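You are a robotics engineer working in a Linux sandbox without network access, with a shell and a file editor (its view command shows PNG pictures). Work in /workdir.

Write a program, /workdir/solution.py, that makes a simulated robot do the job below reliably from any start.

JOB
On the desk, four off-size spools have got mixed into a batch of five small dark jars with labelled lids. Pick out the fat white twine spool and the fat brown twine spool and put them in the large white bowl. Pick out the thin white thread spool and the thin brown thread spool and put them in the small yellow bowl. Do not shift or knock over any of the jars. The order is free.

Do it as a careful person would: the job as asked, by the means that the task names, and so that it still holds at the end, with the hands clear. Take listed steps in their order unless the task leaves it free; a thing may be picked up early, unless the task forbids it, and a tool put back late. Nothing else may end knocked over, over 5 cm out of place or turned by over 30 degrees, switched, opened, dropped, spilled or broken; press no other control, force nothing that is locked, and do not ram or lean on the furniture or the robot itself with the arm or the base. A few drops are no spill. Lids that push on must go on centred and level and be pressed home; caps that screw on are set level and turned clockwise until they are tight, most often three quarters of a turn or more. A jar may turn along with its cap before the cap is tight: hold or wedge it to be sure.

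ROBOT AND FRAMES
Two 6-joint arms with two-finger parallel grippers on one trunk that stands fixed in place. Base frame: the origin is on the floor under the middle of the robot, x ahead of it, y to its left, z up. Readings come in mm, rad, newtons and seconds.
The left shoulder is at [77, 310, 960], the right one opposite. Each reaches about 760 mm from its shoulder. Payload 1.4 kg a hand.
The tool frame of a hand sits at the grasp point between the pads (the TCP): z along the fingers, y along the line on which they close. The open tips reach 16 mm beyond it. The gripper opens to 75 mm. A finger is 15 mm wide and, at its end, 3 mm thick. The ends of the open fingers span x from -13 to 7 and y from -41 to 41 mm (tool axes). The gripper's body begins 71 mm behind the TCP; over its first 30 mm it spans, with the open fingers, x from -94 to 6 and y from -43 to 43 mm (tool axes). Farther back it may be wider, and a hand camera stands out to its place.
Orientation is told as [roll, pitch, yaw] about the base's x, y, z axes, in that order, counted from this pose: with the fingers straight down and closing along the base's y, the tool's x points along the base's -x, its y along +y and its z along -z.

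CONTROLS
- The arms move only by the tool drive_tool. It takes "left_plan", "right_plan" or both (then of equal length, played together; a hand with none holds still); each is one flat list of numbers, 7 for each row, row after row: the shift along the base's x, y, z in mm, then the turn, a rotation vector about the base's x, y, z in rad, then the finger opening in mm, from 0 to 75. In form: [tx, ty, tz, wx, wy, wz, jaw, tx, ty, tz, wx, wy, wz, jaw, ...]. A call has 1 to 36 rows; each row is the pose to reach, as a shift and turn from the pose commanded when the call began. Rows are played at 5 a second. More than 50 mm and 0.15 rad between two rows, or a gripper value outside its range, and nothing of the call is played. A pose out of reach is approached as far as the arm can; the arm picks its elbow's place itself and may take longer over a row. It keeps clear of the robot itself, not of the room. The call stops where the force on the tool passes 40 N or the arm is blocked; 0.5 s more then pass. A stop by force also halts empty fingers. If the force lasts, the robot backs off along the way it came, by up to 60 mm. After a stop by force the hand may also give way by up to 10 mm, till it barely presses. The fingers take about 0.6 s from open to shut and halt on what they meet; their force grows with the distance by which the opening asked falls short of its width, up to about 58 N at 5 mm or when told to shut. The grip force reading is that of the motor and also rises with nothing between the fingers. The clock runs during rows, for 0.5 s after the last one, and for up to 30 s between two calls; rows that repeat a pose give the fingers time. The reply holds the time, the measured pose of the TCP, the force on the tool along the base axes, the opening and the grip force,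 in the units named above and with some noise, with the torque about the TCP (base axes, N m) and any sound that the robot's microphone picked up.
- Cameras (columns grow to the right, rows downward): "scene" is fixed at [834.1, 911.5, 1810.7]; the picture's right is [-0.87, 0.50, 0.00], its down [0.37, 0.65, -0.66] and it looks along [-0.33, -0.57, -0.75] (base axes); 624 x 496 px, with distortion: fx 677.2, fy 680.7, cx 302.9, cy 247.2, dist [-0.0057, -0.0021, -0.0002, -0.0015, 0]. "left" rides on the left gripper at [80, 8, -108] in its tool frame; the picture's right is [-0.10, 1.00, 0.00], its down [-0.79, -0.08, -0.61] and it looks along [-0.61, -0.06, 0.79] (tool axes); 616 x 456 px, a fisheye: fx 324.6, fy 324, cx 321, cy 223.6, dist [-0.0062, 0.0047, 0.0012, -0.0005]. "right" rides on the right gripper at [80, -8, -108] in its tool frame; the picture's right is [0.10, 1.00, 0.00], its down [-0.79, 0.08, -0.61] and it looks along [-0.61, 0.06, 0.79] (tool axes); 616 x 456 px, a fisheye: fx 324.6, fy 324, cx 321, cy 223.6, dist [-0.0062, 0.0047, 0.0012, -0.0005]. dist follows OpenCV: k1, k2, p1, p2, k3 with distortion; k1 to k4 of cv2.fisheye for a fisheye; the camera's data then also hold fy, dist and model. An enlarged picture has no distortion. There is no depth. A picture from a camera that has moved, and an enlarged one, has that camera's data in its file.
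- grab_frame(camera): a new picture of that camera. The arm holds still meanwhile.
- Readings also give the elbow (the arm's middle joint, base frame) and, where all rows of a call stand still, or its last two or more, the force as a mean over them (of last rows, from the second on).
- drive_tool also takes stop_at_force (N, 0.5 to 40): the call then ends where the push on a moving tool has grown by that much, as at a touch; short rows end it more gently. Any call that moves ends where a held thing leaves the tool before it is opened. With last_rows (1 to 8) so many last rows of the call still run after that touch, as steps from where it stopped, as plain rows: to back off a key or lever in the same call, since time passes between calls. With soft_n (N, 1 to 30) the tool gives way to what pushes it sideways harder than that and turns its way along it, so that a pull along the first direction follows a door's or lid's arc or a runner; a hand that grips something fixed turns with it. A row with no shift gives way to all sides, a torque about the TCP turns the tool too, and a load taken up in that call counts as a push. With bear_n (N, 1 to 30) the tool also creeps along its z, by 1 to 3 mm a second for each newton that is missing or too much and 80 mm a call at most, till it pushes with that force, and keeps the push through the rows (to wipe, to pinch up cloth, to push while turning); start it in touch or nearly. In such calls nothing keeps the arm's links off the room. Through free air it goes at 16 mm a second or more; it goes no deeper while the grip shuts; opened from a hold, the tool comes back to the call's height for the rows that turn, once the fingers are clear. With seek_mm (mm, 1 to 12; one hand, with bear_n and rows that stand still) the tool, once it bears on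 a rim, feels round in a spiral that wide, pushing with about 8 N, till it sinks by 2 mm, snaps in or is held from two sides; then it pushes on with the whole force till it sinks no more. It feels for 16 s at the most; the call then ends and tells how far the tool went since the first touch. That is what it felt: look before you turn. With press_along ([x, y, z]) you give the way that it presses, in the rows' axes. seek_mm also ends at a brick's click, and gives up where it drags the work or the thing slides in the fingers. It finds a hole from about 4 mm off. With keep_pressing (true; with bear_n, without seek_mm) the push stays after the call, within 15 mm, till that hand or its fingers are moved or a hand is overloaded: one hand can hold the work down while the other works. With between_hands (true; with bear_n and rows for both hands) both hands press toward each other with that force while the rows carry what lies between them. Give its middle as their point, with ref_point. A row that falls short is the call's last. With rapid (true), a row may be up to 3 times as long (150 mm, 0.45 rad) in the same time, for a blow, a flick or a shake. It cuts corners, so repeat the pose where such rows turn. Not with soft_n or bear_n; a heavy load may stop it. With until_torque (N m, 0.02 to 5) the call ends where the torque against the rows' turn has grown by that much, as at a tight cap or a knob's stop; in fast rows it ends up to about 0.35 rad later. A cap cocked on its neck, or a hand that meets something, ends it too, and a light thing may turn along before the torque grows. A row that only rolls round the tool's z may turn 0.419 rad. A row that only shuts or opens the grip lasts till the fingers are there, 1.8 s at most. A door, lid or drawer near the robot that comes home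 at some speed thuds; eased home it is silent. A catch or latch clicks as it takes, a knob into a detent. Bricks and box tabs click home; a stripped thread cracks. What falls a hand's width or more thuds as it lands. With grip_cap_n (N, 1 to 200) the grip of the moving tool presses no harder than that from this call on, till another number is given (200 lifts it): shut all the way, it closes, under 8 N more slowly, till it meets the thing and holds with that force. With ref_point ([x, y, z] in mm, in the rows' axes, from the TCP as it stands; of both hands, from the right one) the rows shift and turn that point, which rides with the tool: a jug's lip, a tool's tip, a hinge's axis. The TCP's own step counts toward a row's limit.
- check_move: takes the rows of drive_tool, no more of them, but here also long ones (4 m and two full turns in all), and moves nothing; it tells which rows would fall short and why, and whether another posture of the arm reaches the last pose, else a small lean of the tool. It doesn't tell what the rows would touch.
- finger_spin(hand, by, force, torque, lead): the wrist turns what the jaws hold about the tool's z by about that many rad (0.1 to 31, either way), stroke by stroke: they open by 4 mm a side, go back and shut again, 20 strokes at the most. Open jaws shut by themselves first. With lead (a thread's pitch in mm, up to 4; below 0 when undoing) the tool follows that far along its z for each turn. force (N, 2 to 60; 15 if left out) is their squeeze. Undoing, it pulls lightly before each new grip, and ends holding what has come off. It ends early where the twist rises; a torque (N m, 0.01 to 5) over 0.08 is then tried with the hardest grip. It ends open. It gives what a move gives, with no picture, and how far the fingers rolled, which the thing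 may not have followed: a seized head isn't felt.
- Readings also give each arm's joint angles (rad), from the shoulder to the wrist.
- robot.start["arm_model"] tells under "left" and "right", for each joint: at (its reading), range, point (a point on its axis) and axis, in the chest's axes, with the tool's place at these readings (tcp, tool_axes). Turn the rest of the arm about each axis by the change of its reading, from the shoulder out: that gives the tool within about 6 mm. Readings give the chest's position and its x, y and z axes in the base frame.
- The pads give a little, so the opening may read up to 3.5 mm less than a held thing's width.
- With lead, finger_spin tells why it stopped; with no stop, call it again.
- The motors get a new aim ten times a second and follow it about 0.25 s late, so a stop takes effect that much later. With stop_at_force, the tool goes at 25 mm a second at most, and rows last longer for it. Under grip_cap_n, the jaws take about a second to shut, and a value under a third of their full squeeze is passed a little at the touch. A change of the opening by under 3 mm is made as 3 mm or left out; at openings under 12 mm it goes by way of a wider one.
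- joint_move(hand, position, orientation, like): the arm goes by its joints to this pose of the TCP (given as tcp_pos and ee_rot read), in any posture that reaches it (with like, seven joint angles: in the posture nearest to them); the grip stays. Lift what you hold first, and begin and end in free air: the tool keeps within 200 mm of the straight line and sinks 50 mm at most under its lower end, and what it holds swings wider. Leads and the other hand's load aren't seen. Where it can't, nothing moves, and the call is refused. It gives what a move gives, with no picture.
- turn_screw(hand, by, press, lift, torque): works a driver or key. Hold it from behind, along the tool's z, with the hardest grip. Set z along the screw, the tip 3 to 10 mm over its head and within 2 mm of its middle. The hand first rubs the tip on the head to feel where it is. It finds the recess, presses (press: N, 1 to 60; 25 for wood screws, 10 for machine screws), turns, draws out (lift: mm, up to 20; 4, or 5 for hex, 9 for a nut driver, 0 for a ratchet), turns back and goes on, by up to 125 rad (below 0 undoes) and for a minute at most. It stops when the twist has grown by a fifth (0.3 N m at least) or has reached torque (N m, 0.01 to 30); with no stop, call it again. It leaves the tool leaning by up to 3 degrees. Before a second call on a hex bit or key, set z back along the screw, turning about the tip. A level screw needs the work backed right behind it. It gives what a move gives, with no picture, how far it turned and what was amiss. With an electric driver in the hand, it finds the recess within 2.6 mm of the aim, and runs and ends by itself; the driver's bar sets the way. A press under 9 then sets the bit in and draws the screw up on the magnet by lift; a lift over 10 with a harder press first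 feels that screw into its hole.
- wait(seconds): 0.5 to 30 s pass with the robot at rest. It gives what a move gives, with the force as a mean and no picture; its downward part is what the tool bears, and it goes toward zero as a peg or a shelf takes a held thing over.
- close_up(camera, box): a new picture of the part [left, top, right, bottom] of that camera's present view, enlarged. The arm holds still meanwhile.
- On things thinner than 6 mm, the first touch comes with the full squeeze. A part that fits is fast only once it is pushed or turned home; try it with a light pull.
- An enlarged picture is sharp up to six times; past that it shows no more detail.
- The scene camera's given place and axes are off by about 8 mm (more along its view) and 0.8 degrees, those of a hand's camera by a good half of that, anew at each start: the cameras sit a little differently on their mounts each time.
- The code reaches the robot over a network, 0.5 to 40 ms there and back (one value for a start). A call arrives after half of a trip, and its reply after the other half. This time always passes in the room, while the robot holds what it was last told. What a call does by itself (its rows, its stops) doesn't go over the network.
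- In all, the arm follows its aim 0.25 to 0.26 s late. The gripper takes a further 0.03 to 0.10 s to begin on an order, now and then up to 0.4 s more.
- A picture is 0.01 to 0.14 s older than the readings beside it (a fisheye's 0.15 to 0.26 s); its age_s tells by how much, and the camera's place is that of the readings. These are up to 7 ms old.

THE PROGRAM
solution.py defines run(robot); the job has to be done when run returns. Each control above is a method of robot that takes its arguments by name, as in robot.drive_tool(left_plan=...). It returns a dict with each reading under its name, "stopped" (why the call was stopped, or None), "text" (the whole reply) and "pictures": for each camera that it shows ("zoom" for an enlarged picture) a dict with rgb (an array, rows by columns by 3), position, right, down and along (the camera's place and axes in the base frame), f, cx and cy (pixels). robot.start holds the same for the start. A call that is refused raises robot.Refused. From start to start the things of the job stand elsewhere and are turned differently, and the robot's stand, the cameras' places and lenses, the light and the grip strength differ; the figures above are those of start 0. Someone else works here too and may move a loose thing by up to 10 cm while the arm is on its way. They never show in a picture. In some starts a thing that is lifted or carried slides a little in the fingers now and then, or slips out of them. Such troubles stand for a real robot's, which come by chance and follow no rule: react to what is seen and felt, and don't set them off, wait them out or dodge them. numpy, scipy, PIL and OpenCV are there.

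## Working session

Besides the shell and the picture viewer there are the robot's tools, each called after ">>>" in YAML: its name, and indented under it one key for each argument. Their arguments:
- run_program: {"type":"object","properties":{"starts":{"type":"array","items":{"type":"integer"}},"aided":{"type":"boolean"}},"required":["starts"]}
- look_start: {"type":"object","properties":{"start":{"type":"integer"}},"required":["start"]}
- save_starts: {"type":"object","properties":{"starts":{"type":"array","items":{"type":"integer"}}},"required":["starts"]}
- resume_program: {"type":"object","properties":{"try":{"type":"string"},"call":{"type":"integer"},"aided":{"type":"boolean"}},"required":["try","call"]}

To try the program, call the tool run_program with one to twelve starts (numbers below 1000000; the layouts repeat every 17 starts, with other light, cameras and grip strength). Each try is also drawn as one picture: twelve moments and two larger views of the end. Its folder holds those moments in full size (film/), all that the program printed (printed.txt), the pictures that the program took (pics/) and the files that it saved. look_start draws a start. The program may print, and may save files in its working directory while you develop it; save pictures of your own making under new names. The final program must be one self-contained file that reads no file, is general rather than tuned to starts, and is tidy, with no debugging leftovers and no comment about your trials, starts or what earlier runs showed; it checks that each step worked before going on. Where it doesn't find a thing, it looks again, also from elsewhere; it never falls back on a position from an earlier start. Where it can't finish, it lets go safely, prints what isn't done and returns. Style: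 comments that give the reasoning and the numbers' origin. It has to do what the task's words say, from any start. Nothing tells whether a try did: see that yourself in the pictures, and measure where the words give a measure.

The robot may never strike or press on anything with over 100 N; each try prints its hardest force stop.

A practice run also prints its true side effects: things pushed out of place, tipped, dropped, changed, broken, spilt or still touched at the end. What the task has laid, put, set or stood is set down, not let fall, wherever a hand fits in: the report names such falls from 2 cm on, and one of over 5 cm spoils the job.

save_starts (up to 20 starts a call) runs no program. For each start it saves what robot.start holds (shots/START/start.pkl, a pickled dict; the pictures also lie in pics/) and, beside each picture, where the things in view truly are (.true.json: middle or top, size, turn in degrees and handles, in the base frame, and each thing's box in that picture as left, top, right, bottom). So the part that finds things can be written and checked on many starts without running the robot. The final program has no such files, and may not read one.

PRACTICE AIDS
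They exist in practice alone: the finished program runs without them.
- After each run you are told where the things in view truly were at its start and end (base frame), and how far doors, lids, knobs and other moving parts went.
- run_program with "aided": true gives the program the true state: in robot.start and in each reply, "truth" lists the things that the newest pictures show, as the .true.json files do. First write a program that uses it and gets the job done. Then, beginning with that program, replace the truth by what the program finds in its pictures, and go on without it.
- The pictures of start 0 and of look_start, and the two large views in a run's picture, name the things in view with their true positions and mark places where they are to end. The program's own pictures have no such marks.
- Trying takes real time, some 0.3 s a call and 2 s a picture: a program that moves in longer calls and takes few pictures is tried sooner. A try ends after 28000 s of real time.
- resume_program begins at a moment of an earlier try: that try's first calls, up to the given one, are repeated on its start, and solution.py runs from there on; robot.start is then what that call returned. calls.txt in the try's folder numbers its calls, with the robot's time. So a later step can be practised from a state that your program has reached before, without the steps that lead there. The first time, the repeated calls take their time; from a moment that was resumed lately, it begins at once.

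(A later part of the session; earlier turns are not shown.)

```bash
cd /workdir; sed -n 1,430p p2.py
```

```text
# ---------------------------------------------------------------------------------------------
# The map of the desk

# Which hand takes which spool where: each bowl stands on the side of one arm, out of the other's reach.
BOWL_FOR = {'white twine spool': 'white bowl', 'brown twine spool': 'white bowl',
            'white thread spool': 'yellow bowl', 'brown thread spool': 'yellow bowl'}
BOWLS = ['white bowl', 'yellow bowl']
EXPECTED = BOWLS + ['jar'] * 5 + list(BOWL_FOR)


class Setback(Exception):
    """A step has not worked; the job goes on from a new look at the desk."""


def is_gone(thing):
    """Whether the last picture has shown its place without it."""
    return thing.in_sight > .55 and thing.score < FAIR * thing.in_sight


class Desk:
    """Where the things stand. Every picture is fitted to this map, and corrects it."""

    def __init__(self):
        self.things = []
        self.folder = None          # its middle and its axes (rows), in plan
        self.upset = {}             # spools that may be lying on their sides, and where each was last known to be
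        self.roll = 150.            # how far from there a lying one is sought
        self.held = None            # the name of the spool that is in a hand

    def get(self, name):
        return next((thing for thing in self.things if thing.name == name), None)

    def others(self, thing):
        return [other for other in self.things if other is not thing]

    def missing(self):
        known = [thing.name for thing in self.things] + [self.held]
        return sorted({name for name in EXPECTED if known.count(name) < EXPECTED.count(name)})

    def unseen(self):
        """The spools that no picture has shown since they were let go."""
        return [thing.name for thing in self.things if not thing.seen]

    def forget(self, name):
        """Take a spool off the map, to be sought anew in any pose."""
        self.upset[name] = self.get(name).middle
        self.things = self.others(self.get(name))

    def bowl_round(self, thing):
        """The bowl that the thing is in, or None."""
        return next((bowl for bowl in self.others(thing) if bowl.is_bowl and bowl.encloses(thing.middle)), None)

    def is_done(self, name):
        spool = self.get(name)
        bowl = spool and self.bowl_round(spool)
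        return bowl is not None and bowl.name == BOWL_FOR[name]

    def find_folder(self, view):
        """Lay the folder's outline over the most blue. Wood counts slightly against it, glare not at all."""
        yellowness = view.lab[..., 2] / (view.lab[..., 0] + 16)
        blue = np.interp(yellowness, [-.3, -.08, .1, .2], [1, 0, 0, -.04]).astype(np.float32)
        best, step = .1, 3
        for yaw in np.radians(np.arange(0, 180, 1.5)):
            axes = turn(yaw * UP).T[:2]
            places = grid(square((0, 0), 400), step) @ axes + (np.mean(AREA[::2]), 0, FOLDER_Z)
            plan = sample(blue, view.project(places), cv2.BORDER_CONSTANT)
            share = cv2.blur(plan, (FOLDER_SIZE[::-1] / step).astype(int), borderType=cv2.BORDER_CONSTANT)
            if share.max() > best:
                best, self.folder = share.max(), (places.reshape(-1, 3)[share.argmax(), :2], axes[:, :2])

    def within_folder(self, xy):
        """How far inside the folder's edge these places lie; negative outside."""
        middle, axes = self.folder
        return (FOLDER_SIZE / 2 - abs((xy - middle) @ axes.T)).min(-1)

    def heights(self, xy, things):
        """The height of the desk, the pile of folders (the lower ones stand out by up to 40 mm) and these things."""
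        height = np.interp(self.within_folder(xy), [-45, -40, -5, 0], [DESK_Z, 772, 785, FOLDER_Z])
        for thing in things:
            top = thing.top_at(xy)
            height = np.where(top > 0, top if thing.is_bowl else np.maximum(height, top), height)
        return height

    def slack_of(self, thing):
        """What stands on the desk or the folder can only be shifted; anything else may also lean and roll."""
        return np.array([4, 4, 0, 0, 0, 0] if thing.stands_on(DESK_Z, FOLDER_Z) else [3, 3, 4, .1, .1, .1], float)

    def resting_poses(self, name, area, others):
        """The poses (middles, axes) in which a thing could rest within an area, 3 mm and 12 degrees apart."""
        shape, poses = SHAPES[name], []
        xy = grid((*np.maximum(area[:2], AREA[:2]), *np.minimum(area[2:], AREA[2:])), 3).reshape(-1, 2)
        inside = self.within_folder(xy)
        if name in BOWLS:
            return np.insert(xy[inside < -20], 2, DESK_Z + shape.height / 2, 1), np.tile(UP, ((inside < -20).sum(), 1))

        def apart(place):
            return np.linalg.norm(xy - place[:2], axis=1)

        def attitudes(*leans):
            """Each axis with the places where it counts. Far from where it was lost, a lying match is mere chance."""
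            yield UP, True
            for lean in np.radians(leans) if name in self.upset else ():
                near = apart(self.upset[name]) < self.roll
                for way in heading(np.radians(np.arange(0, 360 if lean < np.pi / 2 else 180, 12))):
                    yield np.sin(lean) * way + np.cos(lean) * UP, near

        bowls, free = [other for other in others if other.is_bowl], True
        for bowl in bowls:
            free &= apart(bowl.middle) > .8 * (shape.radius + bowl.shape.radius)
        # The folder's outline may be off by some cm, and the lower folders stand out beside it.
        for level, where in ((FOLDER_Z, inside > -40), (775, abs(inside + 22) < 22), (DESK_Z, inside < 0)):
            poses += [(np.insert(xy[where & free & near], 2, level + Thing(name, UP, axis).span(UP) / 2, 1), axis)
                      for axis, near in attitudes(90)]
        for bowl in bowls if name in BOWL_FOR else ():
            within = apart(bowl.middle) < bowl.shape.radius - 1.5 * shape.radius
            for axis, near in attitudes(20, 45, 70, 90):
                spots, hull = xy[within & near], Thing(name, np.zeros(3), axis).hull()
                height = (bowl.top_at(spots[:, None] + hull[:, :2]) - hull[:, 2]).max(1)
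                poses.append((np.c_[spots, height][height < bowl.middle[2] + 28], axis))
        middle, axis = np.vstack([pose[0] for pose in poses]), np.vstack([0 * pose[0] + pose[1] for pose in poses])
        for other in set(others) - set(bowls):
            free = np.linalg.norm(middle - other.middle, axis=1) > .8 * (shape.radius + other.shape.radius)
            middle, axis = middle[free], axis[free]
        return middle, axis

    def search(self, view, name, area, others):
        """The best match for a thing in an area. A view from under 20 degrees above tells too little of distance."""
        middle, axis = self.resting_poses(name, area, others)
        steep = unit(view.eye - middle)[:, 2] > .34
        return view.find(name, middle[steep], axis[steep], others, self.slack_of)

    def register(self, view, pivot, spread):
        """Fit the camera to the map, and the map to the picture. If they don't agree, both stay as they are."""
        if not self.things:
            return False
        things, before = copy.deepcopy(self.things), (view.eye, view.axes)
        view.align(view.seen_edges(things)[0], pivot, spread)
        prior = np.diag(np.concatenate([spread, *(thing.slack for thing in things)]) ** 2)
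        doubt = np.sqrt(np.diag(view.refine(lambda: view.seen_edges(things), things, prior, pivot)))
        for thing in things:
            view.judge(thing, set(things) - {thing})
        if sum(thing.score for thing in things) < FAIR * max(sum(thing.in_sight for thing in things), .5):
            view.eye, view.axes = before
            return False
        for thing, fitted, slack in zip(self.things, things, doubt[6:].reshape(-1, 6)):
            # A little slack is kept, since every picture's fit has errors of its own.
            thing.middle, thing.axis = fitted.middle, fitted.axis
            thing.slack = np.maximum(slack, .4 * self.slack_of(thing))
        return True

    def revise(self, view):
        """Seek each thing that isn't plainly at its place as far round as it may have been moved (100 mm)."""
        changed = False
        for thing in self.things:
            view.judge(thing, self.others(thing))
        for thing in sorted(self.things, key=lambda each: -each.in_sight - each.is_bowl):
            match = thing.score < SURE and self.search(view, thing.name, square(thing.middle, 115), self.others(thing))
            if match:
                # It takes more to move a thing far whose old place hasn't been seen empty.
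                near = np.linalg.norm(match.middle - thing.middle) < 20
                if match.score > max(SURE if near or is_gone(thing) else SURE + .12, thing.score + .25):
                    vars(thing).update(vars(match))
                    changed = True
        return changed

    def complete(self, view, names, area=AREA):
        """Add the missing things that the picture shows, the surest first, as it may hide part of the next.

        A pose that is free to lean finds better chance likenesses, so it has to score higher.
        """
        while True:
            matches = [self.search(view, name, area, self.things) for name in self.missing() if name in names]
            matches = [match for match in matches
                       if match and match.score > SURE + .1 * (not match.stands_on(DESK_Z, FOLDER_Z))]
            if not matches:
                return
            self.things.append(max(matches, key=lambda match: match.score))

    def update(self, view, pivot, spreads):
        """Take in a picture, trying the spreads of its camera's pose in turn. Tells whether it fits the map."""
        fits = any(self.register(view, pivot, spread) for spread in spreads)
        if self.revise(view):
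            fits = self.register(view, pivot, spreads[0])
        if fits:
            self.complete(view, EXPECTED)
        return fits


class Relief:
    """A height map of the desk, which tells how low the hand can come."""
    STEP = 1.5
    AREA = (AREA[0] - 150, AREA[1] - 60, AREA[2] + 30, AREA[3] + 60)      # the hand's camera trails behind

    def __init__(self, desk, things):
        self.maps = {0: desk.heights(grid(self.AREA, self.STEP), things).astype(np.float32)}

    def lowest(self, position, points, margin):
        """The least height of the TCP above `position` at which points round it pass everything by a margin."""
        if margin not in self.maps:
            size = 2 * round(margin / self.STEP) + 1
            self.maps[margin] = cv2.dilate(self.maps[0], cv2.getStructuringElement(cv2.MORPH_ELLIPSE, (size, size)))
        cells = (position[..., None, :2] + points[..., :2] - self.AREA[:2]) / self.STEP
        return (sample(self.maps[margin], cells[..., ::-1], blend=cv2.INTER_NEAREST) - points[..., 2]).max(-1)

    def room(self, position, points):
        """How far the points keep from everything to the side, up to 12 mm; negative if they hit something."""
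        return 1.5 * sum(self.lowest(position, points, margin) + margin / 4 < position[..., 2]
                         for margin in np.arange(0, 13, 1.5)) - 1.5


class SceneCamera:
    def __init__(self, robot, desk):
        self.robot, self.desk = robot, desk
        self.whole = View(robot.start['pictures']['scene'])
        self.shift, self.twist = np.zeros(3), np.eye(3)     # what takes its given pose to the map's frame

    def zoom(self, area):
        corners = np.array([[x, y, z] for x in area[::2] for y in area[1::2] for z in (DESK_Z, FOLDER_Z + 65)])
        uv = np.clip(self.whole.project(corners), 0, self.whole.blind.shape[::-1])
        box = [int(value) for value in (*uv.min(0), *uv.max(0))]
        if min(box[2] - box[0], box[3] - box[1]) < 30:
            box = [0, 0, *self.whole.blind.shape[::-1]]
        view = View(self.robot.close_up(camera='scene', box=box)['pictures']['zoom'])
        view.eye, view.axes = view.eye + self.shift, self.twist @ view.axes
        return view

    def look(self, middle, half):
        """Bring the map up to date in a square of the desk."""
        view = self.zoom(square(middle, half))
        eye, axes = view.eye, view.axes
        if self.desk.update(view, np.r_[middle[:2], FOLDER_Z], [np.r_[4, 4, 8, .004, .004, .004]]):
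            self.shift, self.twist = self.shift + view.eye - eye, view.axes @ axes.T @ self.twist
        else:
            self.desk.complete(view, EXPECTED)

    def first_map(self):
        view = self.zoom(AREA)
        self.desk.find_folder(view)
        if self.desk.folder is None:
            raise Setback('the folder with the jars is not to be seen')
        self.desk.complete(view, BOWLS)
        area = square(self.desk.folder[0], 165)
        self.desk.complete(self.zoom(area), EXPECTED, area)


# ---------------------------------------------------------------------------------------------
# The arms and hands

DOWN = np.diag([-1., 1., -1.])          # the tool's axes at zero roll, pitch and yaw
WIDE = 75.                              # the fingers' largest opening
TRAVEL_Z = 910.                         # the fingertips then pass 40 mm over the tallest spool
FRICTION = 12.                          # the joints' friction holds the hand about so far off its ordered height
GRIP_N = 20.                            # ample for a spool of under 100 g, and gentle on its card core

# A finger's sections, measured in pictures: its z and the x of its front edge (tool axes), and its thickness.
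# Its back is flat, at x = 6.
FINGER = np.array([(16, -6, 3), (-12, -30, 7), (-34, -52, 15), (-60, -95, 24), (-74, -95, 24)], float)


def tool_axes(yaw, tilt):
    """Fingers that close level and lean forward from straight down by `tilt`, toward the heading `yaw`."""
    angles = np.stack(np.broadcast_arrays(-tilt, yaw), -1)
    return Rotation.from_euler('yz', angles).as_matrix() @ DOWN


def finger_points(opening, sections=FINGER):
    """Points on the faces of both fingers in the tool frame: (2, sections, 10, 3)."""
    return np.array([[[(x, sign * (opening / 2 + y), z) for x in np.linspace(front, 6, 5) for y in (0, thickness)]
                      for z, front, thickness in sections] for sign in (-1, 1)])


def hand_points(opening):
    """Points on all that can touch something: the fingers, the body's lower edge, the camera and its stalk."""
    depth = np.linspace(0, len(FINGER) - 1, 21)
    sections = np.stack([np.interp(depth, range(len(FINGER)), column) for column in FINGER.T], 1)
    body = [(x, y, z) for x, z in ((6, -71), (20, -101)) for y in range(-60, 61, 15)]
    camera = [(x, y, z) for x in range(20, 96, 15) for y in (-22, 0, 22) for z in (-94, -122)]
    return np.vstack([finger_points(opening, sections).reshape(-1, 3), body, camera])


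def finger_outline(opening):
    """The fingers' silhouette from the hand's camera: the inner face's front edge and the back's outer edge."""
    front = [(6, 0, 16)] + [(x, 0, z) for z, x, _ in FINGER[:3]]
    back = [(6, thickness, z) for z, _, thickness in FINGER[:3]]
    parts = []
    for sign in (-1, 1):
        for line, out in ((front, (-1, 0, 1)), (back, (0, sign, 0))):
            corners = np.add(line, (0, opening / 2, 0)) * (1, sign, 1)
            for a, b in zip(corners, corners[1:]):
                parts += [(place, unit(b - a), out, DARK, True) for place in np.linspace(a, b, 12)[1:-1]]
    return Edges(*(np.array(field) for field in zip(*parts)))


def spun(axes, points):
    """Points of the tool frame as offsets in the base frame, for one or many orientations of the tool."""
    return points @ np.swapaxes(axes, -1, -2)


class Arm:
    """Tells from the robot's own model which poses an arm reaches."""

    def __init__(self, start, side):
        model = start['arm_model'][side]
        chest, origin = np.array(start['chest axes']), np.array(start['chest position'])
        real = np.ptp(model['range'], axis=1) > 0
        self.angles = np.array(model['at'])[real]
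        self.points = np.array(model['point'])[real] @ chest + origin
        self.ways = unit(np.array(model['axis'])[real] @ chest)
        self.position = np.array(model['tcp']) @ chest + origin
        self.axes = Rotation.from_matrix((np.array(model['tool_axes']) @ chest).T).as_matrix()
        # Leave the joints some play for corrections. The elbow needs more: bent by under 0.5 rad, the arm shakes.
        self.limits = np.array(model['range'])[real].T + [[.12, .12, .62, .12, .12, .12], [-.12] * 6]

    def bearing(self, position):
        """The heading from the arm's first joint to a place."""
        return np.arctan2(position[..., 1] - self.points[0, 1], position[..., 0] - self.points[0, 0])

    def distance(self, position):
        return np.linalg.norm((position - self.points[0])[:2])

    def reaches(self, position, axes):
        """For n poses: whether damped least squares comes within 1 mm (0.005 rad counts as much)."""
        angles = np.tile(self.angles, (len(position), 1))
        for _ in range(40):
            spin, shift, joints = np.eye(3), np.zeros(3), []
            for point, way, change in zip(self.points, self.ways, (angles - self.angles).T):
                joints.append((spin @ point + shift, spin @ way + 0 * position))
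                spin = spin @ turn(np.outer(change, way))
                shift = joints[-1][0] - spin @ point
            tcp = spin @ self.position + shift
            miss = np.hstack([position - tcp, 200 * turn_between(spin @ self.axes, axes)])
            slopes = np.stack([np.hstack([np.cross(way, tcp - point), 200 * way]) for point, way in joints], 1)
            normal = slopes @ np.swapaxes(slopes, 1, 2) + 100 * np.eye(6)
            step = np.linalg.solve(normal, slopes @ miss[..., None])[..., 0]
            angles = np.clip(angles + step / np.maximum(abs(step).max(1, keepdims=True) / .3, 1), *self.limits)
        return np.linalg.norm(miss, axis=1) < 1


class Hand:
    """One hand and its camera. `position` and `axes` are its true pose: the readings, corrected by the last look."""

    def __init__(self, robot, side, desk):
        self.robot, self.side, self.desk = robot, side, desk
        self.arm = Arm(robot.start, side)
        self.sign = 1 if side == 'left' else -1
        self.shift, self.twist = np.zeros(3), np.eye(3)
        self.opening = WIDE             # as ordered; `width` is as read
        self.lead = 0.                  # how far above the hand's height the ordered one lies
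        self.load = None                # the spool between the fingers, in the tool frame
        self.bumps = 0                  # how often that spool has met something that isn't on the map
        self.way = np.inf               # how far it has gone since the last look that fitted
        self.calibrated = False
        self.read(robot.start)
        camera = View(robot.start['pictures'][side])
        self.mount = (camera.eye - self.position) @ self.axes, self.axes.T @ camera.axes

    def read(self, reply):
        self.read_position = np.array(reply[f'{self.side}_tcp_pos'])
        self.read_axes = Rotation.from_euler('xyz', reply[f'{self.side}_ee_rot']).as_matrix() @ DOWN
        self.width = reply[f'{self.side}_gripper_width']

    @property
    def position(self):
        return self.read_position + self.shift

    @property
    def axes(self):
        return self.read_axes @ self.twist

    def reaches(self, position, axes, *heights):
        """For n poses: whether the arm reaches each, and also the places at these heights over it."""
        positions = [position] + [position * (1, 1, 0) + height * UP for height in heights]
        reached = self.arm.reaches(np.vstack(positions) - self.shift, np.vstack([axes @ self.twist.T] * len(positions)))
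        return reached.reshape(len(positions), -1).all(0)

    def body(self, opening=None):
        """Points on the hand and what it holds, in the tool frame."""
        points = hand_points(self.width if opening is None else opening)
        return points if self.load is None else np.vstack([points, self.load.hull()])

    def move(self, position=None, axes=None, opening=None, pace=25, **options):
        """Go straight by what is missing to a pose, easing in and out, at `pace` mm a row on average.

        As friction holds the arm back, it stops short where it reverses; the next move makes that up.
        Two rows at rest follow, as the hand's pictures are a quarter of a second old.
        """
        shift = np.zeros(3) if position is None else position - self.position
        spin = np.zeros(3) if axes is None else turn_between(self.axes, axes)
        self.opening = self.opening if opening is None else float(opening)
        count = int(min(max(np.linalg.norm(shift) / pace, np.linalg.norm(spin) / .08) + 1, 34))
        part = np.minimum(np.arange(1, count + 3) / count, 1)
        rows = np.insert(np.outer(part * part * (3 - 2 * part), np.r_[shift, spin]), 6, self.opening, 1)
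        reply = self.robot.drive_tool(**{f'{self.side}_plan': rows.ravel().tolist()}, **options)
        ordered = self.read_position[2] + self.lead + shift[2]
        self.read(reply)
        self.lead = 0. if reply['stopped'] else ordered - self.read_position[2]
        self.way += np.linalg.norm(shift) + 200 * np.linalg.norm(spin)
        if self.load is not None and self.width < 2 * self.load.shape.radius - 9:
            name, self.load, self.desk.held, self.bumps = self.load.name, None, None, 0
            self.desk.upset[name] = self.position
            raise Setback(f'the {name} has slipped out of the fingers')
        if reply['stopped']:
            raise Setback(f'the {self.side} arm was stopped: {reply["stopped"]}')

    def rise(self, height, pace=25):
        """Go straight up, so far that no level move can then sink below this height."""
        for _ in range(3):
            missing = height - self.position[2] + np.clip(FRICTION - self.lead, 0, 45)
            if missing < 4:
                return
            self.move(self.position + missing * UP, pace=pace)

    def travel(self, position, axes):
        self.rise(TRAVEL_Z)
        self.move(position, axes)

    def park(self):
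        """Beside the robot's shoulder the hand is clear of the desk, the other arm and the scene camera's view."""
        place = self.arm.points[0] * (1, 1, 0) + (170, 180 * self.sign, 1010)
        if self.load is not None:
            self.rise(TRAVEL_Z, pace=12)
        elif np.linalg.norm(place - self.position) > 40:
            self.travel(place, tool_axes(.8 * self.sign, 0.))

    def overlook(self, yaw, distance=440):
        """Go to where the camera overlooks the desk in this direction."""
        self.travel(self.arm.points[0] * (1, 1, 0) + distance * heading(yaw) + 960 * UP, tool_axes(yaw, .26))
```

```bash
cd /workdir; sed -n 430,860p p2.py
```

```text
    def picture(self):
        """A new picture, with its camera's pose in the tool frame."""
        view = View(self.robot.grab_frame(camera=self.side)['pictures'][self.side])
        view.eye, view.axes = self.mount
        return view

    def calibrate(self, yaw):
        """Find the camera's true place on the hand (it is up to 20 mm off) from the outline of the fingers.

        The median of three pictures is taken, as a dark background can mislead one of them.
        """
        self.move(opening=WIDE)
        spread, eyes = np.array([6, 4, 6, 0, 0, 0]) + 1e-6, []
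        for direction in np.linspace(0, yaw, 3):
            self.overlook(direction)
            view, outline = self.picture(), finger_outline(self.width)
            view.align(outline, view.eye, spread)
            view.refine(lambda: (outline, None), [], np.diag(spread ** 2), view.eye)
            eyes.append(view.eye)
        self.mount, self.calibrated = (np.median(eyes, 0), self.mount[1]), True

    def follow_load(self, view):
        """Find the held spool in the picture, as its weight may have drawn it down between the pads.

        It lies in the hand's shade, so only its edges count, and a new place has to fit better than the old.
        """
        load, slides = self.load, np.arange(-6., 45.)
        places = load.middle - np.outer(slides, UP @ self.axes)
        score = view.edge_score(load.shape, places, load.axis + 0 * places, view.cover([]), 1.5)[0]
        score -= .006 * np.minimum(abs(slides), 13)
        if score.max() > .12:
            load.middle, load.score = places[score.argmax()], score.max()

    def look(self):
        """Take a picture and correct the hand's pose and the map by it. Tells whether it fitted."""
        if self.way == 0:
            return True
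        view = self.picture()
        view.blind[int(view.centre[1] + .32 * view.f[1]):] = 1      # the gripper's body
        if self.load is not None:
            if (self.position + spun(self.axes, self.load.hull()))[:, 2].min() > RIM_Z:     # else a rim hides its foot
                self.follow_load(view)
            view.paint(view.blind, self.load.hull(), 1)
        for finger in finger_points(self.width):
            view.paint(view.blind, finger, 1)
        view.blind = cv2.dilate(view.blind, np.ones((5, 5)))
        view.eye, view.axes = self.position + self.axes @ view.eye, self.axes @ view.axes
        # The readings' error changes by about 3 mm and 0.01 rad in a short move, and more in a long one.
        # Before the first look the map's own error adds to it.
        near = np.repeat(np.minimum([3 + .02 * self.way, .01 + .0001 * self.way], [10, .03]), 3)
        far = np.array([16, 20, 8, .05, .05, .05])
        if not self.desk.update(view, self.position, [near, far] if self.way < np.inf else [far]):
            return False
        axes = view.axes @ self.mount[1].T
        self.shift = view.eye - axes @ self.mount[0] - self.read_position
        self.twist, self.way = self.read_axes.T @ axes, 0.
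        return True

    def must_look(self):
        if not self.look():
            raise Setback(f'the {self.side} camera does not show what the map holds')

    def descend(self, aim, tolerance):
        """Come down from above onto the pose that aim() gives from the newest map, looking at each stage.

        Above the gate, where the hand would pass over everything near, it is free to line up. It goes on
        only while it is within `tolerance` along the line on which the fingers close, and 4 mm the other way.
        Returns how much higher than the aim it has stopped.
        """
        for _ in range(16):
            self.must_look()
            position, axes = aim()
            error = position - self.position
            across, ahead = abs(error @ axes[:, 1]), abs(error @ np.cross(axes[:, 1], UP))
            lined_up = across < tolerance and ahead < 4 and np.linalg.norm(turn_between(self.axes, axes)) < .07
            # A lead far beyond the friction's means that the hand or its load rests on something.
            resting = self.lead < -FRICTION - 8
            # If that happens again, the load is left on what it has met, which may be a lying spool (27 mm).
            early = 10 + 18 * self.bumps if resting else 5.5
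            if (lined_up or self.load is not None) and -early < error[2] < 7:
                return 0. if resting else -error[2]
            if resting:
                self.bumps += self.load is not None
                raise Setback(f'the {self.side} hand has met something on its way down')
            gate = Relief(self.desk, self.desk.things).lowest(position, spun(axes, self.body()), 12) + 8
            height = self.position[2]
            if height > gate + 9 or lined_up:
                floor = position[2] if lined_up and height < gate + 9 else max(gate, position[2])
                height += (floor - height) / np.ceil(abs(floor - height) / 32 + 1e-6)
            elif max(across, ahead) > 8:
                self.rise(gate + 10)
                height = self.position[2]
            self.move(np.r_[position[:2], height], axes, pace=10)
        raise Setback(f'the {self.side} hand does not come to rest where it should')


# ---------------------------------------------------------------------------------------------
# The job

TILTS = np.radians(np.arange(10, 63, 4))        # a leaning hand reaches farther; 28 degrees give the best view
RELEASE = 16.                                   # the fingers open by this much to let go
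HEADROOM = 26.                                  # under a carried spool, which may slide 15 mm between two looks
Grasp = namedtuple('Grasp', 'offset axes opening room merit')       # offset: from the spool's middle to the TCP


def plan_grasp(hand, spool, bowl):
    """The reachable grasp from above with the most room round the fingers, or None."""
    desk = hand.desk
    swing, tilt = (a.ravel() for a in np.meshgrid(np.radians(np.arange(-90, 91, 6)), TILTS))
    axes = tool_axes(hand.arm.bearing(spool.middle) + swing, tilt)
    # A standing spool is held 10 mm above its middle, so that the pads lie along half its wall.
    # On a lying one the fingertips, 17 mm below the TCP, must stay off the ground.
    offset = UP * (10 if spool.upright else max(21 - spool.shape.radius, 0))
    position = np.tile(spool.middle + offset, (len(axes), 1))
    skew = abs(axes[:, :, 1] @ spool.axis)
    usable = ((skew < .12) | (skew > .995)) & hand.reaches(position, axes, TRAVEL_Z)
    if bowl is not None:        # the spool stays level only if the hand leans as much at the bowl
        yaw = hand.arm.bearing(bowl.middle)
        there = np.tile(bowl.middle + 30 * heading(yaw) + 25 * UP, (len(axes), 1))
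        usable &= hand.reaches(there, tool_axes(yaw, tilt), TRAVEL_Z)
    relief, best = Relief(desk, desk.others(spool)), (-np.inf, None)
    for i in np.flatnonzero(usable):
        span = spool.span(axes[i, :, 1])
        for opening in np.minimum(span + np.array([10, 14, 18, 24]), WIDE):
            room = min(relief.room(position[i], spun(axes[i], hand_points(opening))), (opening - span) / 2)
            merit = 12 * np.log(room + 2) - 3 * abs(swing[i]) - 6 * abs(tilt[i] - .5)
            if room >= 1.5 and merit > best[0]:
                best = merit, Grasp(offset, axes[i], opening, room, merit)
    return best[1]


def plan_rest(hand, spots, wish, margin):
    """The hand's pose for setting its spool down: level, near `wish`, and a margin clear of other things."""
    relief, load = Relief(hand.desk, hand.desk.things), hand.load
    standing = abs((hand.axes @ load.axis)[2]) > .7
    opened = hand_points(min(hand.width + RELEASE, WIDE))
    ground = hand.desk.heights(spots, [thing for thing in hand.desk.things if thing.is_bowl]).min()
    options = []
    for swing in np.radians(np.arange(-75, 76, 15)):
        for tilt in TILTS:
            axes = tool_axes(hand.arm.bearing(wish) + swing, tilt)
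            rise = min(abs((axes @ load.axis)[2]), 1)
            lean = np.arccos(rise) if standing else np.arcsin(rise)
            points = spun(axes, load.hull())
            position = np.insert(spots - (axes @ load.middle)[:2], 2, 0, 1)
            position[:, 2] = relief.lowest(position, points, 0)
            # Within the margin a bowl's slope rises by less than 25 mm; more than that is another thing.
            foot = relief.lowest(position, points, margin) + points[:, 2].min() - ground
            cost = np.linalg.norm(spots - wish[:2], axis=1) + .5 * foot + 300 * (foot > 25) + 80 * lean + 4 * abs(swing)
            best = np.argsort(cost)[:15]
            room = np.minimum(relief.room(position[best], spun(axes, opened)), 6)
            options += [(cost[i] - 2 * gap, position[i], axes) for i, gap in zip(best, room) if gap >= 0][:3]
    if options:
        _, position, axes = (np.array(field) for field in zip(*sorted(options, key=lambda option: option[0])))
        for i in np.flatnonzero(hand.reaches(position, axes, TRAVEL_Z - 20)):
            return position[i], axes[i]
    raise Setback(f'no place for the {load.name} is within reach')


def plan_way(hand, position, axes):
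    """A corner for the way to `position`, and the height for it: as low as can be, and wide of the jars."""
    desk, start, body = hand.desk, hand.position, hand.body()
    relief = Relief(desk, desk.things)
    corners = np.insert(grid(square(start, 150), 25).reshape(-1, 2), 2, TRAVEL_Z - 20, 1)
    corners = corners[(corners[:, 0] > AREA[0] + 90) & hand.reaches(corners, np.tile(hand.axes, (len(corners), 1, 1)))]
    jars = np.array([thing.middle[:2] for thing in desk.things if thing.name == 'jar']).reshape(-1, 2)
    options = []
    for corner in [start, *corners]:
        first, second = np.linspace(start, corner, 10), np.linspace(corner, position, 30)
        turns = turn(np.outer(np.linspace(0, 1, 30), turn_between(hand.axes, axes))) @ hand.axes
        height = max(relief.lowest(first, spun(hand.axes, body), 15).max(),
                     relief.lowest(second, spun(turns, body), 24).max()) + HEADROOM
        way = np.vstack([first, second])[:, :2]
        length = np.linalg.norm(np.diff(way, axis=0), axis=1)
        near_jars = np.exp(-(np.linalg.norm(way[1:, None] - jars, axis=2) / 60) ** 2).sum(1)
        options.append((height + length @ (.1 + near_jars), corner, height))
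    return min(options, key=lambda option: option[0])[1:]


class Job:
    def __init__(self, robot):
        self.robot, self.desk = robot, Desk()
        self.hands = [Hand(robot, side, self.desk) for side in ('left', 'right')]
        self.scene = SceneCamera(robot, self.desk)
        self.tries = dict.fromkeys(BOWL_FOR, 0)
        self.in_doubt = True            # whether the map needs a new survey

    def use(self, hand):
        """Make way for this hand, and have it find its bearings if it comes from afar."""
        for other in self.hands:
            if other is not hand:
                other.park()
        if hand.way > 400:
            yaw = hand.arm.bearing(self.desk.folder[0])
            if not hand.calibrated:
                hand.calibrate(yaw)
            for distance in (440, 380, 470):
                hand.overlook(yaw, distance)
                if hand.look():
                    return
            raise Setback(f'the {hand.side} camera does not show what the map holds')

    def hand_near(self, place):
        return min(self.hands, key=lambda hand: hand.arm.distance(place))

    def survey(self):
        """Look over the desk with the arms out of the way, and seek what is missing from other sides."""
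        desk = self.desk

        def lost():
            return [desk.upset[name] for name in desk.missing() + desk.unseen() if name in desk.upset]

        for hand in self.hands:
            hand.park()
        if desk.folder is None:
            self.scene.first_map()
        else:
            for place in lost():
                self.scene.look(place, 150)
            self.scene.look(desk.folder[0], 165)
            for bowl in filter(None, map(desk.get, BOWLS)):
                self.scene.look(bowl.middle, 150)
        for middle in grid(AREA, 270).reshape(-1, 2) + 130:
            if desk.missing():
                self.scene.look(middle, 165)
        # A hand sees best what lies right under it.
        outlooks = []
        for place in lost():
            hand = self.hand_near(place)
            outlooks.append((hand, hand.arm.bearing(place), np.clip(hand.arm.distance(place), 380, 500)))
        outlooks += [(hand, hand.sign * yaw, distance) for hand in self.hands
                     for yaw, distance in ((-.6, 440), (.1, 400), (-.9, 400), (-.3, 400))]
        for hand, yaw, distance in outlooks:
            if desk.held is None and (desk.missing() or desk.unseen()):
                self.use(hand)
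                hand.overlook(yaw, distance)
                hand.look()
        for name in set(desk.missing()) & set(BOWL_FOR):        # the next survey goes further
            desk.upset.setdefault(name, np.r_[desk.folder[0], FOLDER_Z])
            desk.roll = 300.
        self.in_doubt = False

    def pick(self, hand, spool, grasp):
        desk, planned = self.desk, spool.middle

        def aim():
            if is_gone(spool):
                desk.forget(spool.name)
                raise Setback(f'the {spool.name} is not where it was')
            position = spool.middle + grasp.offset
            room = Relief(desk, desk.others(spool)).room(position, spun(grasp.axes, hand_points(grasp.opening)))
            if np.linalg.norm(spool.middle - planned) > 15 or room < min(grasp.room - 3, 4.5):
                raise Setback(f'the {spool.name} or a neighbour has been moved')
            return position, grasp.axes

        hand.rise(TRAVEL_Z)
        hand.move(np.r_[spool.middle[:2], TRAVEL_Z], grasp.axes, grasp.opening)
        hand.descend(aim, np.clip(grasp.room / 3, 1.5, 3))
        hand.move(opening=0, grip_cap_n=GRIP_N)
        # The pads give by up to 3.5 mm, and thread lies 3 mm thinner than its flanges.
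        size = spool.shape.height if abs(spool.axis @ hand.axes[:, 1]) > .7 else 2 * spool.shape.radius
        if not -8 < hand.width - size < 4:
            hand.move(opening=grasp.opening)
            desk.upset[spool.name] = spool.middle
            raise Setback(f'the fingers have missed the {spool.name}')
        hand.load = Thing(spool.name, (spool.middle - hand.position) @ hand.axes * (1, 0, 1), spool.axis @ hand.axes)
        desk.things, desk.held = desk.others(spool), spool.name

    def carry(self, hand, position, axes):
        """Lift the spool, see how it hangs now, and take it over the given pose."""
        hand.rise(plan_way(hand, position, axes)[1], pace=12)
        hand.look()
        corner, height = plan_way(hand, position, axes)
        hand.rise(height, pace=12)
        for place, attitude in ((corner, hand.axes), (position, axes)):
            if place is position or np.linalg.norm((place - hand.position)[:2]) > 15:
                hand.move(np.r_[place[:2], hand.position[2]], attitude, pace=20)

    def set_down(self, hand, plan, anchor):
        """Bring the held spool to the pose that plan() gives, keeping to the thing `anchor`, and let it go there."""
        position, axes = plan()
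        for _ in range(3):
            self.carry(hand, position, axes)
            hand.must_look()
            position, axes = plan()
            if np.linalg.norm((position - hand.position)[:2]) < 20:
                break
        spot, planned = position + axes @ hand.load.middle - anchor.middle, anchor.middle

        def aim():
            goal = anchor.middle + spot - axes @ hand.load.middle
            goal[2] = Relief(self.desk, self.desk.things).lowest(goal, spun(axes, hand.load.hull()), 0)
            if np.linalg.norm(anchor.middle - planned) > 15 or goal[2] > position[2] + 20:
                raise Setback(f'things have moved where the {hand.load.name} is to go')
            return goal, axes

        spool = self.let_go(hand, hand.descend(aim, 3))
        hand.must_look()
        if not spool.seen:
            raise Setback(f'the {spool.name} is not to be seen where it was let go')

    def let_go(self, hand, gap):
        """Lower the spool by the gap that is left and a hair more (a real push would slide the bowl), open and rise."""
        desk = self.desk
        if gap > -1:
            hand.move(hand.position - (gap + 2) * UP, pace=10)
        spool = Thing(hand.load.name, hand.position + hand.axes @ hand.load.middle, hand.axes @ hand.load.axis)
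        spool.slack = desk.slack_of(spool)
        desk.things, desk.held, hand.load, hand.bumps = desk.things + [spool], None, None, 0
        desk.upset[spool.name] = spool.middle
        hand.move(opening=min(hand.width + RELEASE, WIDE))
        hand.rise(hand.position[2] + 60, pace=12)
        return spool

    def put_in_bowl(self, hand, bowl):
        def plan():
            # The first spool goes to the far edge of the flat floor, which leaves the near side to the second.
            empty = not any(self.desk.bowl_round(thing) is bowl for thing in self.desk.things)
            wish = bowl.middle + empty * .85 * hand.load.shape.radius * heading(hand.arm.bearing(bowl.middle))
            spots = grid(square(bowl.middle, bowl.shape.radius), bowl.shape.radius / 24).reshape(-1, 2)
            spots = spots[np.linalg.norm(spots - bowl.middle[:2], axis=1) < .55 * bowl.shape.radius]
            return plan_rest(hand, spots, wish, 9)

        self.set_down(hand, plan, bowl)

    def hand_over(self, hand):
        """Set the spool down on the folder, near the robot and between its arms."""
        wish = np.array([AREA[0] + 130, 0, FOLDER_Z])
        spots = grid(square(self.desk.folder[0], 200), 10).reshape(-1, 2)
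        spots = spots[self.desk.within_folder(spots) > 40]
        anchor = min(self.desk.things, key=lambda thing: np.linalg.norm(thing.middle - wish))
        self.set_down(hand, lambda: plan_rest(hand, spots, wish, 24), anchor)

    def sort(self, name):
        """Take a spool to its bowl; if only the other hand can get at it, that one first brings it nearer."""
        spool, bowl = self.desk.get(name), self.desk.get(BOWL_FOR[name])
        hand = self.hand_near(bowl.middle)
        self.tries[name] += 1
        self.use(hand)
        grasp = plan_grasp(hand, spool, bowl)
        if grasp is not None:
            self.pick(hand, spool, grasp)
            self.put_in_bowl(hand, bowl)
            return
        helper = next(other for other in self.hands if other is not hand)
        self.use(helper)
        grasp = plan_grasp(helper, spool, None)
        if grasp is None:
            raise Setback(f'there is no way to grip the {name}')
        self.pick(helper, spool, grasp)
        self.hand_over(helper)

    def left_to_do(self):
        return [name for name in BOWL_FOR if not self.desk.is_done(name)]

    def urgency(self, name):
        """The twine goes first, being taller and more in the way, and of each kind the nearer. A spool
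        that has been tried twice waits for the others."""
        arm = self.hand_near(self.desk.get(BOWL_FOR[name]).middle).arm
        return self.tries[name] // 2, 'thread' in name, arm.distance(self.desk.get(name).middle)

    def next_spool(self):
        ready = [name for name in self.left_to_do()
                 if self.desk.get(name) and self.desk.get(BOWL_FOR[name]) and self.tries[name] < 6]
        return min(ready, key=self.urgency, default=None)

    def step(self):
        """Do the next thing that the map calls for. Tells whether there was anything to do."""
        desk = self.desk
        if self.in_doubt or (desk.held is None and self.next_spool() is None):
            self.survey()
            if desk.missing() and desk.held is None and self.next_spool() is None:
                self.survey()           # this time also for spools that lie on their sides
        holder = next((hand for hand in self.hands if hand.load is not None), None)
        if holder and holder is self.hand_near(desk.get(BOWL_FOR[desk.held]).middle):
            self.put_in_bowl(holder, desk.get(BOWL_FOR[desk.held]))
        elif holder:
            self.hand_over(holder)
        elif self.next_spool():
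            self.sort(self.next_spool())
        else:
            return False
        return True

    def work(self):
        for _ in range(20):         # five steps do the job when nothing goes wrong
            try:
                if not self.step():
                    return
            except (Setback, self.robot.Refused) as setback:
                print(f'Looking again, as {setback}.')
                # If a hand's look has just fitted and everything is accounted for, the map is as new as it can be.
                unexplained = self.desk.missing() or self.desk.unseen() or any(hand.bumps for hand in self.hands)
                self.in_doubt = bool(unexplained) or all(hand.way > 0 for hand in self.hands)

    def wind_up(self):
        """Leave the hands empty and clear. A spool that is still held is set down right where it is."""
        for hand in self.hands:
            try:
                if hand.load is not None:
                    points = spun(hand.axes, hand.body())
                    floor = Relief(self.desk, self.desk.things).lowest(hand.position, points, 0)
                    hand.move(np.r_[hand.position[:2], floor + 5], pace=10)
                    self.let_go(hand, hand.position[2] - floor)
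            except (Setback, self.robot.Refused) as setback:
                print(f'Letting go at once, as {setback}.')
                hand.load = None
                hand.move(opening=WIDE)
            try:
                hand.park()
            except (Setback, self.robot.Refused) as setback:
                print(f'The hand stays where it is, as {setback}.')

    def report(self):
        for name in self.left_to_do():
            print(f'Not done: the {name} is not in the {BOWL_FOR[name]}.')
        for name in self.desk.unseen():
            print(f'Not sure: the {name} has not been seen since it was let go.')
        if not self.left_to_do() and not self.desk.unseen():
            print('Done: all four spools have been seen in their bowls.')


def run(robot):
    job = Job(robot)
    job.work()
    job.wind_up()
    job.report()
```

```bash
cd /workdir; cat dbg.py; cat inj.py; cat reloc.py; cat build.sh
```

```text
# ======================= DEV ONLY =======================
import pickle, time, traceback
LOG = []; VERB = []; STATE = dict(truth=None, t=0)
def say(*a): VERB.append(' '.join(str(x) for x in a))
def r1(x): return np.round(np.asarray(x, float), 1).tolist()
class Spy:
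    def __init__(s, robot): s._r = robot; s.start = robot.start; s.Refused = robot.Refused; s.n = 0
    def __getattr__(s, k):
        f = getattr(s._r, k)
        def g(**kw):
            t0 = time.time(); r = f(**kw); STATE[k] = STATE.get(k, 0) + time.time() - t0; s.n += 1; STATE['n'] = s.n
            if r.get('pictures'): STATE['pic'] = list(r['pictures'].values())[0]; STATE['truth'] = r.get('truth')
            STATE['reply'] = r
            return r
        return g
def snap(things): return [(t.name, t.middle.copy(), t.axis.copy(), t.score) for t in things]
_update = Desk.update
def update(self, view, pivot, spreads):
    before = snap(self.things); pose = view.eye.copy(), view.axes.copy(); t0 = time.process_time()
    ok = _update(self, view, pivot, spreads)
    LOG.append(dict(n=STATE['n'], pic=STATE['pic'], truth=STATE['truth'], before=before, after=snap(self.things), pose0=pose, pose=(view.eye, view.axes), ok=ok,
                    blind=view.blind.copy(), pivot=pivot, spreads=spreads, folder=self.folder, upset=dict(self.upset), roll=self.roll, held=self.held, slack=[t.slack.copy() for t in self.things]))
    ch = [(a[0], r1(b[1] - a[1])) for a, b in zip(before, snap(self.things)) if np.linalg.norm(a[1] - b[1]) > 5] + [('NEW', b[0], r1(b[1]), r1(b[2])) for b in snap(self.things)[len(before):]]
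    say(f'  #{STATE["n"]} L{len(LOG)-1} look ok={ok} cam', r1(view.eye - pose[0]), r1(np.degrees(turn_between(pose[1], view.axes))), ' '.join(f'{"".join(w[0] for w in t.name.split()[:1])}{t.name.split()[1][:2] if " " in t.name else ""}{t.score*100:.0f}' for t in self.things), ch or '', f'{time.process_time()-t0:.1f}s')
    return ok
Desk.update = update
_look = Hand.look
def look(self):
    if self.way == 0: return True
    ok = _look(self)
    LOG[-1].update(side=self.side, position=self.position, axes=self.axes, width=self.width, mount=self.mount, load=self.load and snap([self.load])[0])
    if self.load:
        m = self.position + self.axes @ self.load.middle; a = self.axes @ self.load.axis
        T = [t for t in STATE['truth'] or [] if 'spool' in t['name'] and np.linalg.norm(t['centre'] - m) < 40]
        say('     load', r1(self.load.middle), np.round(self.load.axis, 2), round(self.load.score, 2), 'at', r1(m), 'tilt', r1(np.degrees(np.arccos(a[2]))), 'TRUE', [(t['centre'], t['tilt']) for t in T])
    return ok
Hand.look = look
_move = Hand.move
def move(self, position=None, axes=None, opening=None, **kw):
    p0 = self.position
    try: _move(self, position, axes, opening, **kw)
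    finally:
        say(f'  #{STATE["n"]} {self.side[0]} move', '' if position is None else f'by {r1(position-p0)} to {r1(position)} err {r1(self.position-position)}', '' if axes is None else f'rot {r1(np.degrees(turn_between(axes,self.axes)))}', 'lead', r1(self.lead), 'w', self.width, 'F', r1(STATE['reply'].get(self.side+'_force', 0)), STATE['reply'].get('stopped') or '', [l for l in STATE['reply'].get('text', '').split('\n') if 'sound' in l.lower() or 'heard' in l.lower()] or '')
Hand.move = move
_pg = plan_grasp
def plan_grasp(hand, spool, bowl):
    t0 = time.process_time(); g = _pg(hand, spool, bowl)
    say('GRASP', spool.name, r1(spool.middle), np.round(spool.axis, 2), g and ('tilt', r1(np.degrees(np.arccos(-g.axes[2, 2]))), 'yaw', r1(np.degrees(np.arctan2(g.axes[1, 2], g.axes[0, 2]))), 'bearing', r1(np.degrees(hand.arm.bearing(spool.middle))), 'open', r1(g.opening), 'room', r1(g.room)), f'{time.process_time()-t0:.1f}s')
    return g
_pr = plan_rest
def plan_rest(hand, spots, wish, margin):
    t0 = time.process_time(); p, a = _pr(hand, spots, wish, margin)
    say('REST', r1(p + a @ hand.load.middle), 'wish', r1(wish), 'tilt', r1(np.degrees(np.arccos(-a[2, 2]))), 'yaw', r1(np.degrees(np.arctan2(a[1, 2], a[0, 2]))), f'{time.process_time()-t0:.1f}s')
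    return p, a
_si = Setback.__init__
def si(self, *a): say('SETBACK', *a); Exception.__init__(self, *a)
Setback.__init__ = si
_run = run
_lg = Job.let_go
def let_go(self, hand, gap):
    say('LETGO gap', r1(gap)); return _lg(self, hand, gap)
Job.let_go = let_go
def run(robot):
    spy = Spy(robot); t0 = time.time()
    try: _run(spy)
    except Exception: print(traceback.format_exc()[-500:]); say(traceback.format_exc())
    finally:
        print(f'calls {spy.n} looks {len(LOG)} real {time.time()-t0:.0f}s cpu {time.process_time():.0f}s', {k: round(STATE.get(k, 0)) for k in ('drive_tool', 'grab_frame', 'close_up')})
        open('verbose.txt', 'w').write('\n'.join(VERB) + '\n')
        pickle.dump(LOG, open('looks.pkl', 'wb'))

# ======================= DEV ONLY: fault injection =======================
import os, re
INJ = dict(picks=0, moves=0)
_m = re.search(r'start(\d+)', os.getcwd())
_pick = Job.pick
def pick(self, hand, spool, grasp):
    _pick(self, hand, spool, grasp); INJ['picks'] += 1; INJ['moves'] = 0
Job.pick = pick
_move2 = Hand.move
def move(self, position=None, axes=None, opening=None, **kw):
    if 'rng' not in INJ:
        rng = INJ['rng'] = np.random.default_rng(int(abs(sum(self.robot.start['right_tcp_pos']) + sum(self.robot.start['left_tcp_pos'])) * 10))
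        INJ['drops'] = {int(rng.integers(1, 3)): (int(rng.integers(1, 4)), rng.uniform(.3, .9)), int(rng.integers(4, 6)): (int(rng.integers(1, 4)), rng.uniform(.3, .9))}
        print('INJECT', INJ['drops'])
    if self.load is not None and position is not None:
        INJ['moves'] += 1
        when = INJ['drops'].get(INJ['picks'])
        if when and when[0] == INJ['moves']:
            _move2(self, self.position + when[1] * (position - self.position), None, None, **kw)
            print('DROP', self.load.name, r1(self.position + self.axes @ self.load.middle)); say('DROP', self.load.name)
            self.robot.drive_tool(**{f'{self.side}_plan': [0, 0, 0, 0, 0, 0, self.width + 5]})
            self.robot.wait(seconds=.5)
            return _move2(self, None, None, 0)
    return _move2(self, position, axes, opening, **kw)
Hand.move = move
_pg2 = plan_grasp
def plan_grasp(hand, spool, bowl):
    if 'relay' not in INJ:
        k = int(abs(sum(hand.robot.start['right_tcp_pos'])) * 10) % 8
        INJ['relay'] = (list(BOWL_FOR) + [None] * 4)[k]; print('RELAY', INJ['relay'])
    if bowl is not None and spool.name == INJ['relay']:
        INJ['relay'] = None; say('RELAY', spool.name)
        return None
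    return _pg2(hand, spool, bowl)
# replay the looks in which something was moved by >5 mm, with the present code
from show import *
import time
TN={'white bowl':'bowl','yellow bowl':'glazed bowl'}
def state(L,i):
    l=L[i]; v=View(l['pic']); v.eye,v.axes=l['pose0']; v.blind=l['blind']
    d=Desk(); d.folder=l['folder']; d.upset=l['upset'] if isinstance(l['upset'],dict) else {n:next((m for k,m,a,s in l['before'] if k==n),np.r_[l['folder'][0],791]) for n in l['upset']}; d.roll=l.get('roll',150); d.held=l['held']; d.things=[Thing(n,m,a) for n,m,a,s in l['before']]
    prev=L[i-1] if i else None
    for t in d.things:
        t.slack=d.slack_of(t); t.seen=False
        for (n,m,a,s),sl in zip(prev['after'],prev['slack']) if prev else []:
            if n==t.name and np.allclose(m,t.middle): t.slack=sl; t.seen=True
    return d,v,l
def true_off(l,things,name,middle):
    T=l['truth'] or []
    kind=lambda n: TN.get(n, n.split(' ',1)[-1])
    offs=[]
    for t in things:
        c=[np.array(x['centre']) for x in T if x['name'].endswith(kind(t.name)) and (t.name!='white bowl' or x['name']=='bowl')]
        if c and t.name!=name and t.score>.3:
            o=min((t.middle-x for x in c),key=np.linalg.norm)
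            if np.linalg.norm(o)<60: offs.append((np.linalg.norm(t.middle-middle),o))
    c=[np.array(x['centre']) for x in T if x['name'].endswith(kind(name))]
    if not offs or not c: return None
    off=min(offs,key=lambda o:o[0])[1]*(1,1,0)
    return round(float(min(np.linalg.norm(middle-off-x) for x in c)))
if __name__=='__main__':
  for f in sorted(glob.glob(f'runs/{sys.argv[1]}/looks.pkl')):
    L=pickle.load(open(f,'rb'))
    for i,l in enumerate(L):
        ch=[k for k,(a,b) in enumerate(zip(l['before'],l['after'])) if np.linalg.norm(a[1]-b[1])>7]
        if not ch: continue
        d,v,l=state(L,i); old=copy.deepcopy(d.things); ok=d.update(v,l['pivot'],l['spreads'])
        for k in ch:
            t=d.things[k]; v.judge(old[k],d.others(t))
            print(f.split('/')[1][4:],f'L{i}',l.get('side','scene')[0],'held' if l['held'] else '',t.name.replace(' spool',''),'was',round(np.linalg.norm(l['after'][k][1]-l['before'][k][1])),'now',round(np.linalg.norm(t.middle-old[k].middle)),
              f'old {old[k].score:.2f}/{old[k].in_sight:.2f} new {t.score:.2f}/{t.in_sight:.2f}','err',true_off(l,d.things,t.name,old[k].middle),'->',true_off(l,d.things,t.name,t.middle))
cd /workdir && cat p1.py p2.py > main.py && cat main.py dbg.py ${1:+$1.py} > solution.py && python -c "import solution" && wc -l main.py
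```

```bash
cd /workdir; ./build.sh; cat runs/016_start203/printed.txt | head -50; grep -n "GRASP\|REST\|SETBACK\|LETGO\|DROP\|RELAY" runs/016_start203/verbose.txt | cut -c1-220
```

```text
1324 main.py
INJECT {1: (1, 0.8432335886188118), 4: (3, 0.39681534052394185)}
RELAY None
DROP white twine spool [493.2, 58.5, 860.2]
Looking again, as the white twine spool has slipped out of the fingers.
Looking again, as there is no way to grip the white twine spool.
DROP white thread spool [514.6, -274.7, 876.5]
Looking again, as the white thread spool has slipped out of the fingers.
Looking again, as there is no way to grip the white twine spool.
Looking again, as there is no way to grip the white twine spool.
Looking again, as there is no way to grip the white twine spool.
Looking again, as there is no way to grip the white twine spool.
Not done: the white twine spool is not in the white bowl.
calls 165 looks 64 real 1215s cpu 193s {'drive_tool': 776, 'grab_frame': 59, 'close_up': 153}
9:GRASP white twine spool [497.6, 54.0, 822.0] [-0.  0.  1.] ('tilt', 30.0, 'yaw', -29.4, 'bearing', -29.4, 'open', 73.0, 'room', 12.0) 1.1s
19:REST [570.4, 259.0, 799.0] wish [571.5, 257.2, 786.0] tilt 30.0 yaw -4.8 0.9s
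21:DROP white twine spool
22:SETBACK the white twine spool has slipped out of the fingers
32:GRASP white twine spool [480.9, 122.1, 783.8] [-0.11  0.99  0.  ] None 0.5s
40:GRASP white twine spool [480.7, 122.2, 783.7] [-0.11  0.99  0.  ] None 0.3s
41:SETBACK there is no way to grip the white twine spool
45:GRASP brown twine spool [515.2, -27.5, 822.0] [-0.  0.  1.] ('tilt', 30.0, 'yaw', -35.7, 'bearing', -35.7, 'open', 73.0, 'room', 12.0) 0.8s
55:REST [571.2, 259.0, 798.7] wish [572.4, 257.3, 786.0] tilt 30.0 yaw -4.8 0.8s
63:REST [571.6, 260.0, 798.6] wish [572.8, 258.3, 786.0] tilt 30.0 yaw -4.7 0.8s
76:LETGO gap 1.1
85:GRASP brown thread spool [512.4, -100.8, 817.0] [0. 0. 1.] ('tilt', 30.0, 'yaw', 23.8, 'bearing', 23.8, 'open', 50.6, 'room', 12.0) 1.2s
97:REST [547.8, -305.4, 792.0] wish [549.2, -305.5, 785.5] tilt 30.0 yaw -0.7 0.9s
105:REST [548.1, -306.1, 792.0] wish [549.5, -306.3, 785.5] tilt 30.0 yaw -0.7 0.9s
121:LETGO gap 1.6
126:GRASP white thread spool [595.0, -127.1, 817.0] [ 0. -0.  1.] ('tilt', 30.0, 'yaw', 17.9, 'bearing', 17.9, 'open', 50.6, 'room', 12.0) 0.8s
139:REST [510.9, -310.1, 801.3] wish [538.3, -307.6, 785.5] tilt 30.0 yaw -0.9 1.0s
145:DROP white thread spool
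146:SETBACK the white thread spool has slipped out of the fingers
162:GRASP white twine spool [481.5, 121.3, 783.0] [-0.11  0.99  0.02] None 0.6s
166:GRASP white twine spool [481.9, 121.5, 782.9] [-0.12  0.99  0.01] None 0.3s
167:SETBACK there is no way to grip the white twine spool
171:GRASP white twine spool [481.8, 120.7, 782.9] [-0.12  0.99  0.01] None 0.5s
175:GRASP white twine spool [481.5, 121.2, 782.7] [-0.11  0.99  0.01] None 0.3s
176:SETBACK there is no way to grip the white twine spool
180:GRASP white twine spool [481.8, 120.8, 783.1] [-0.12  0.99  0.01] None 0.5s
184:GRASP white twine spool [481.3, 121.2, 783.1] [-0.11  0.99  0.01] None 0.3s
185:SETBACK there is no way to grip the white twine spool
189:GRASP white twine spool [481.5, 121.1, 783.4] [-0.12  0.99  0.01] None 0.5s
193:GRASP white twine spool [481.3, 121.3, 783.2] [-0.12  0.99  0.01] None 0.3s
194:SETBACK there is no way to grip the white twine spool
```

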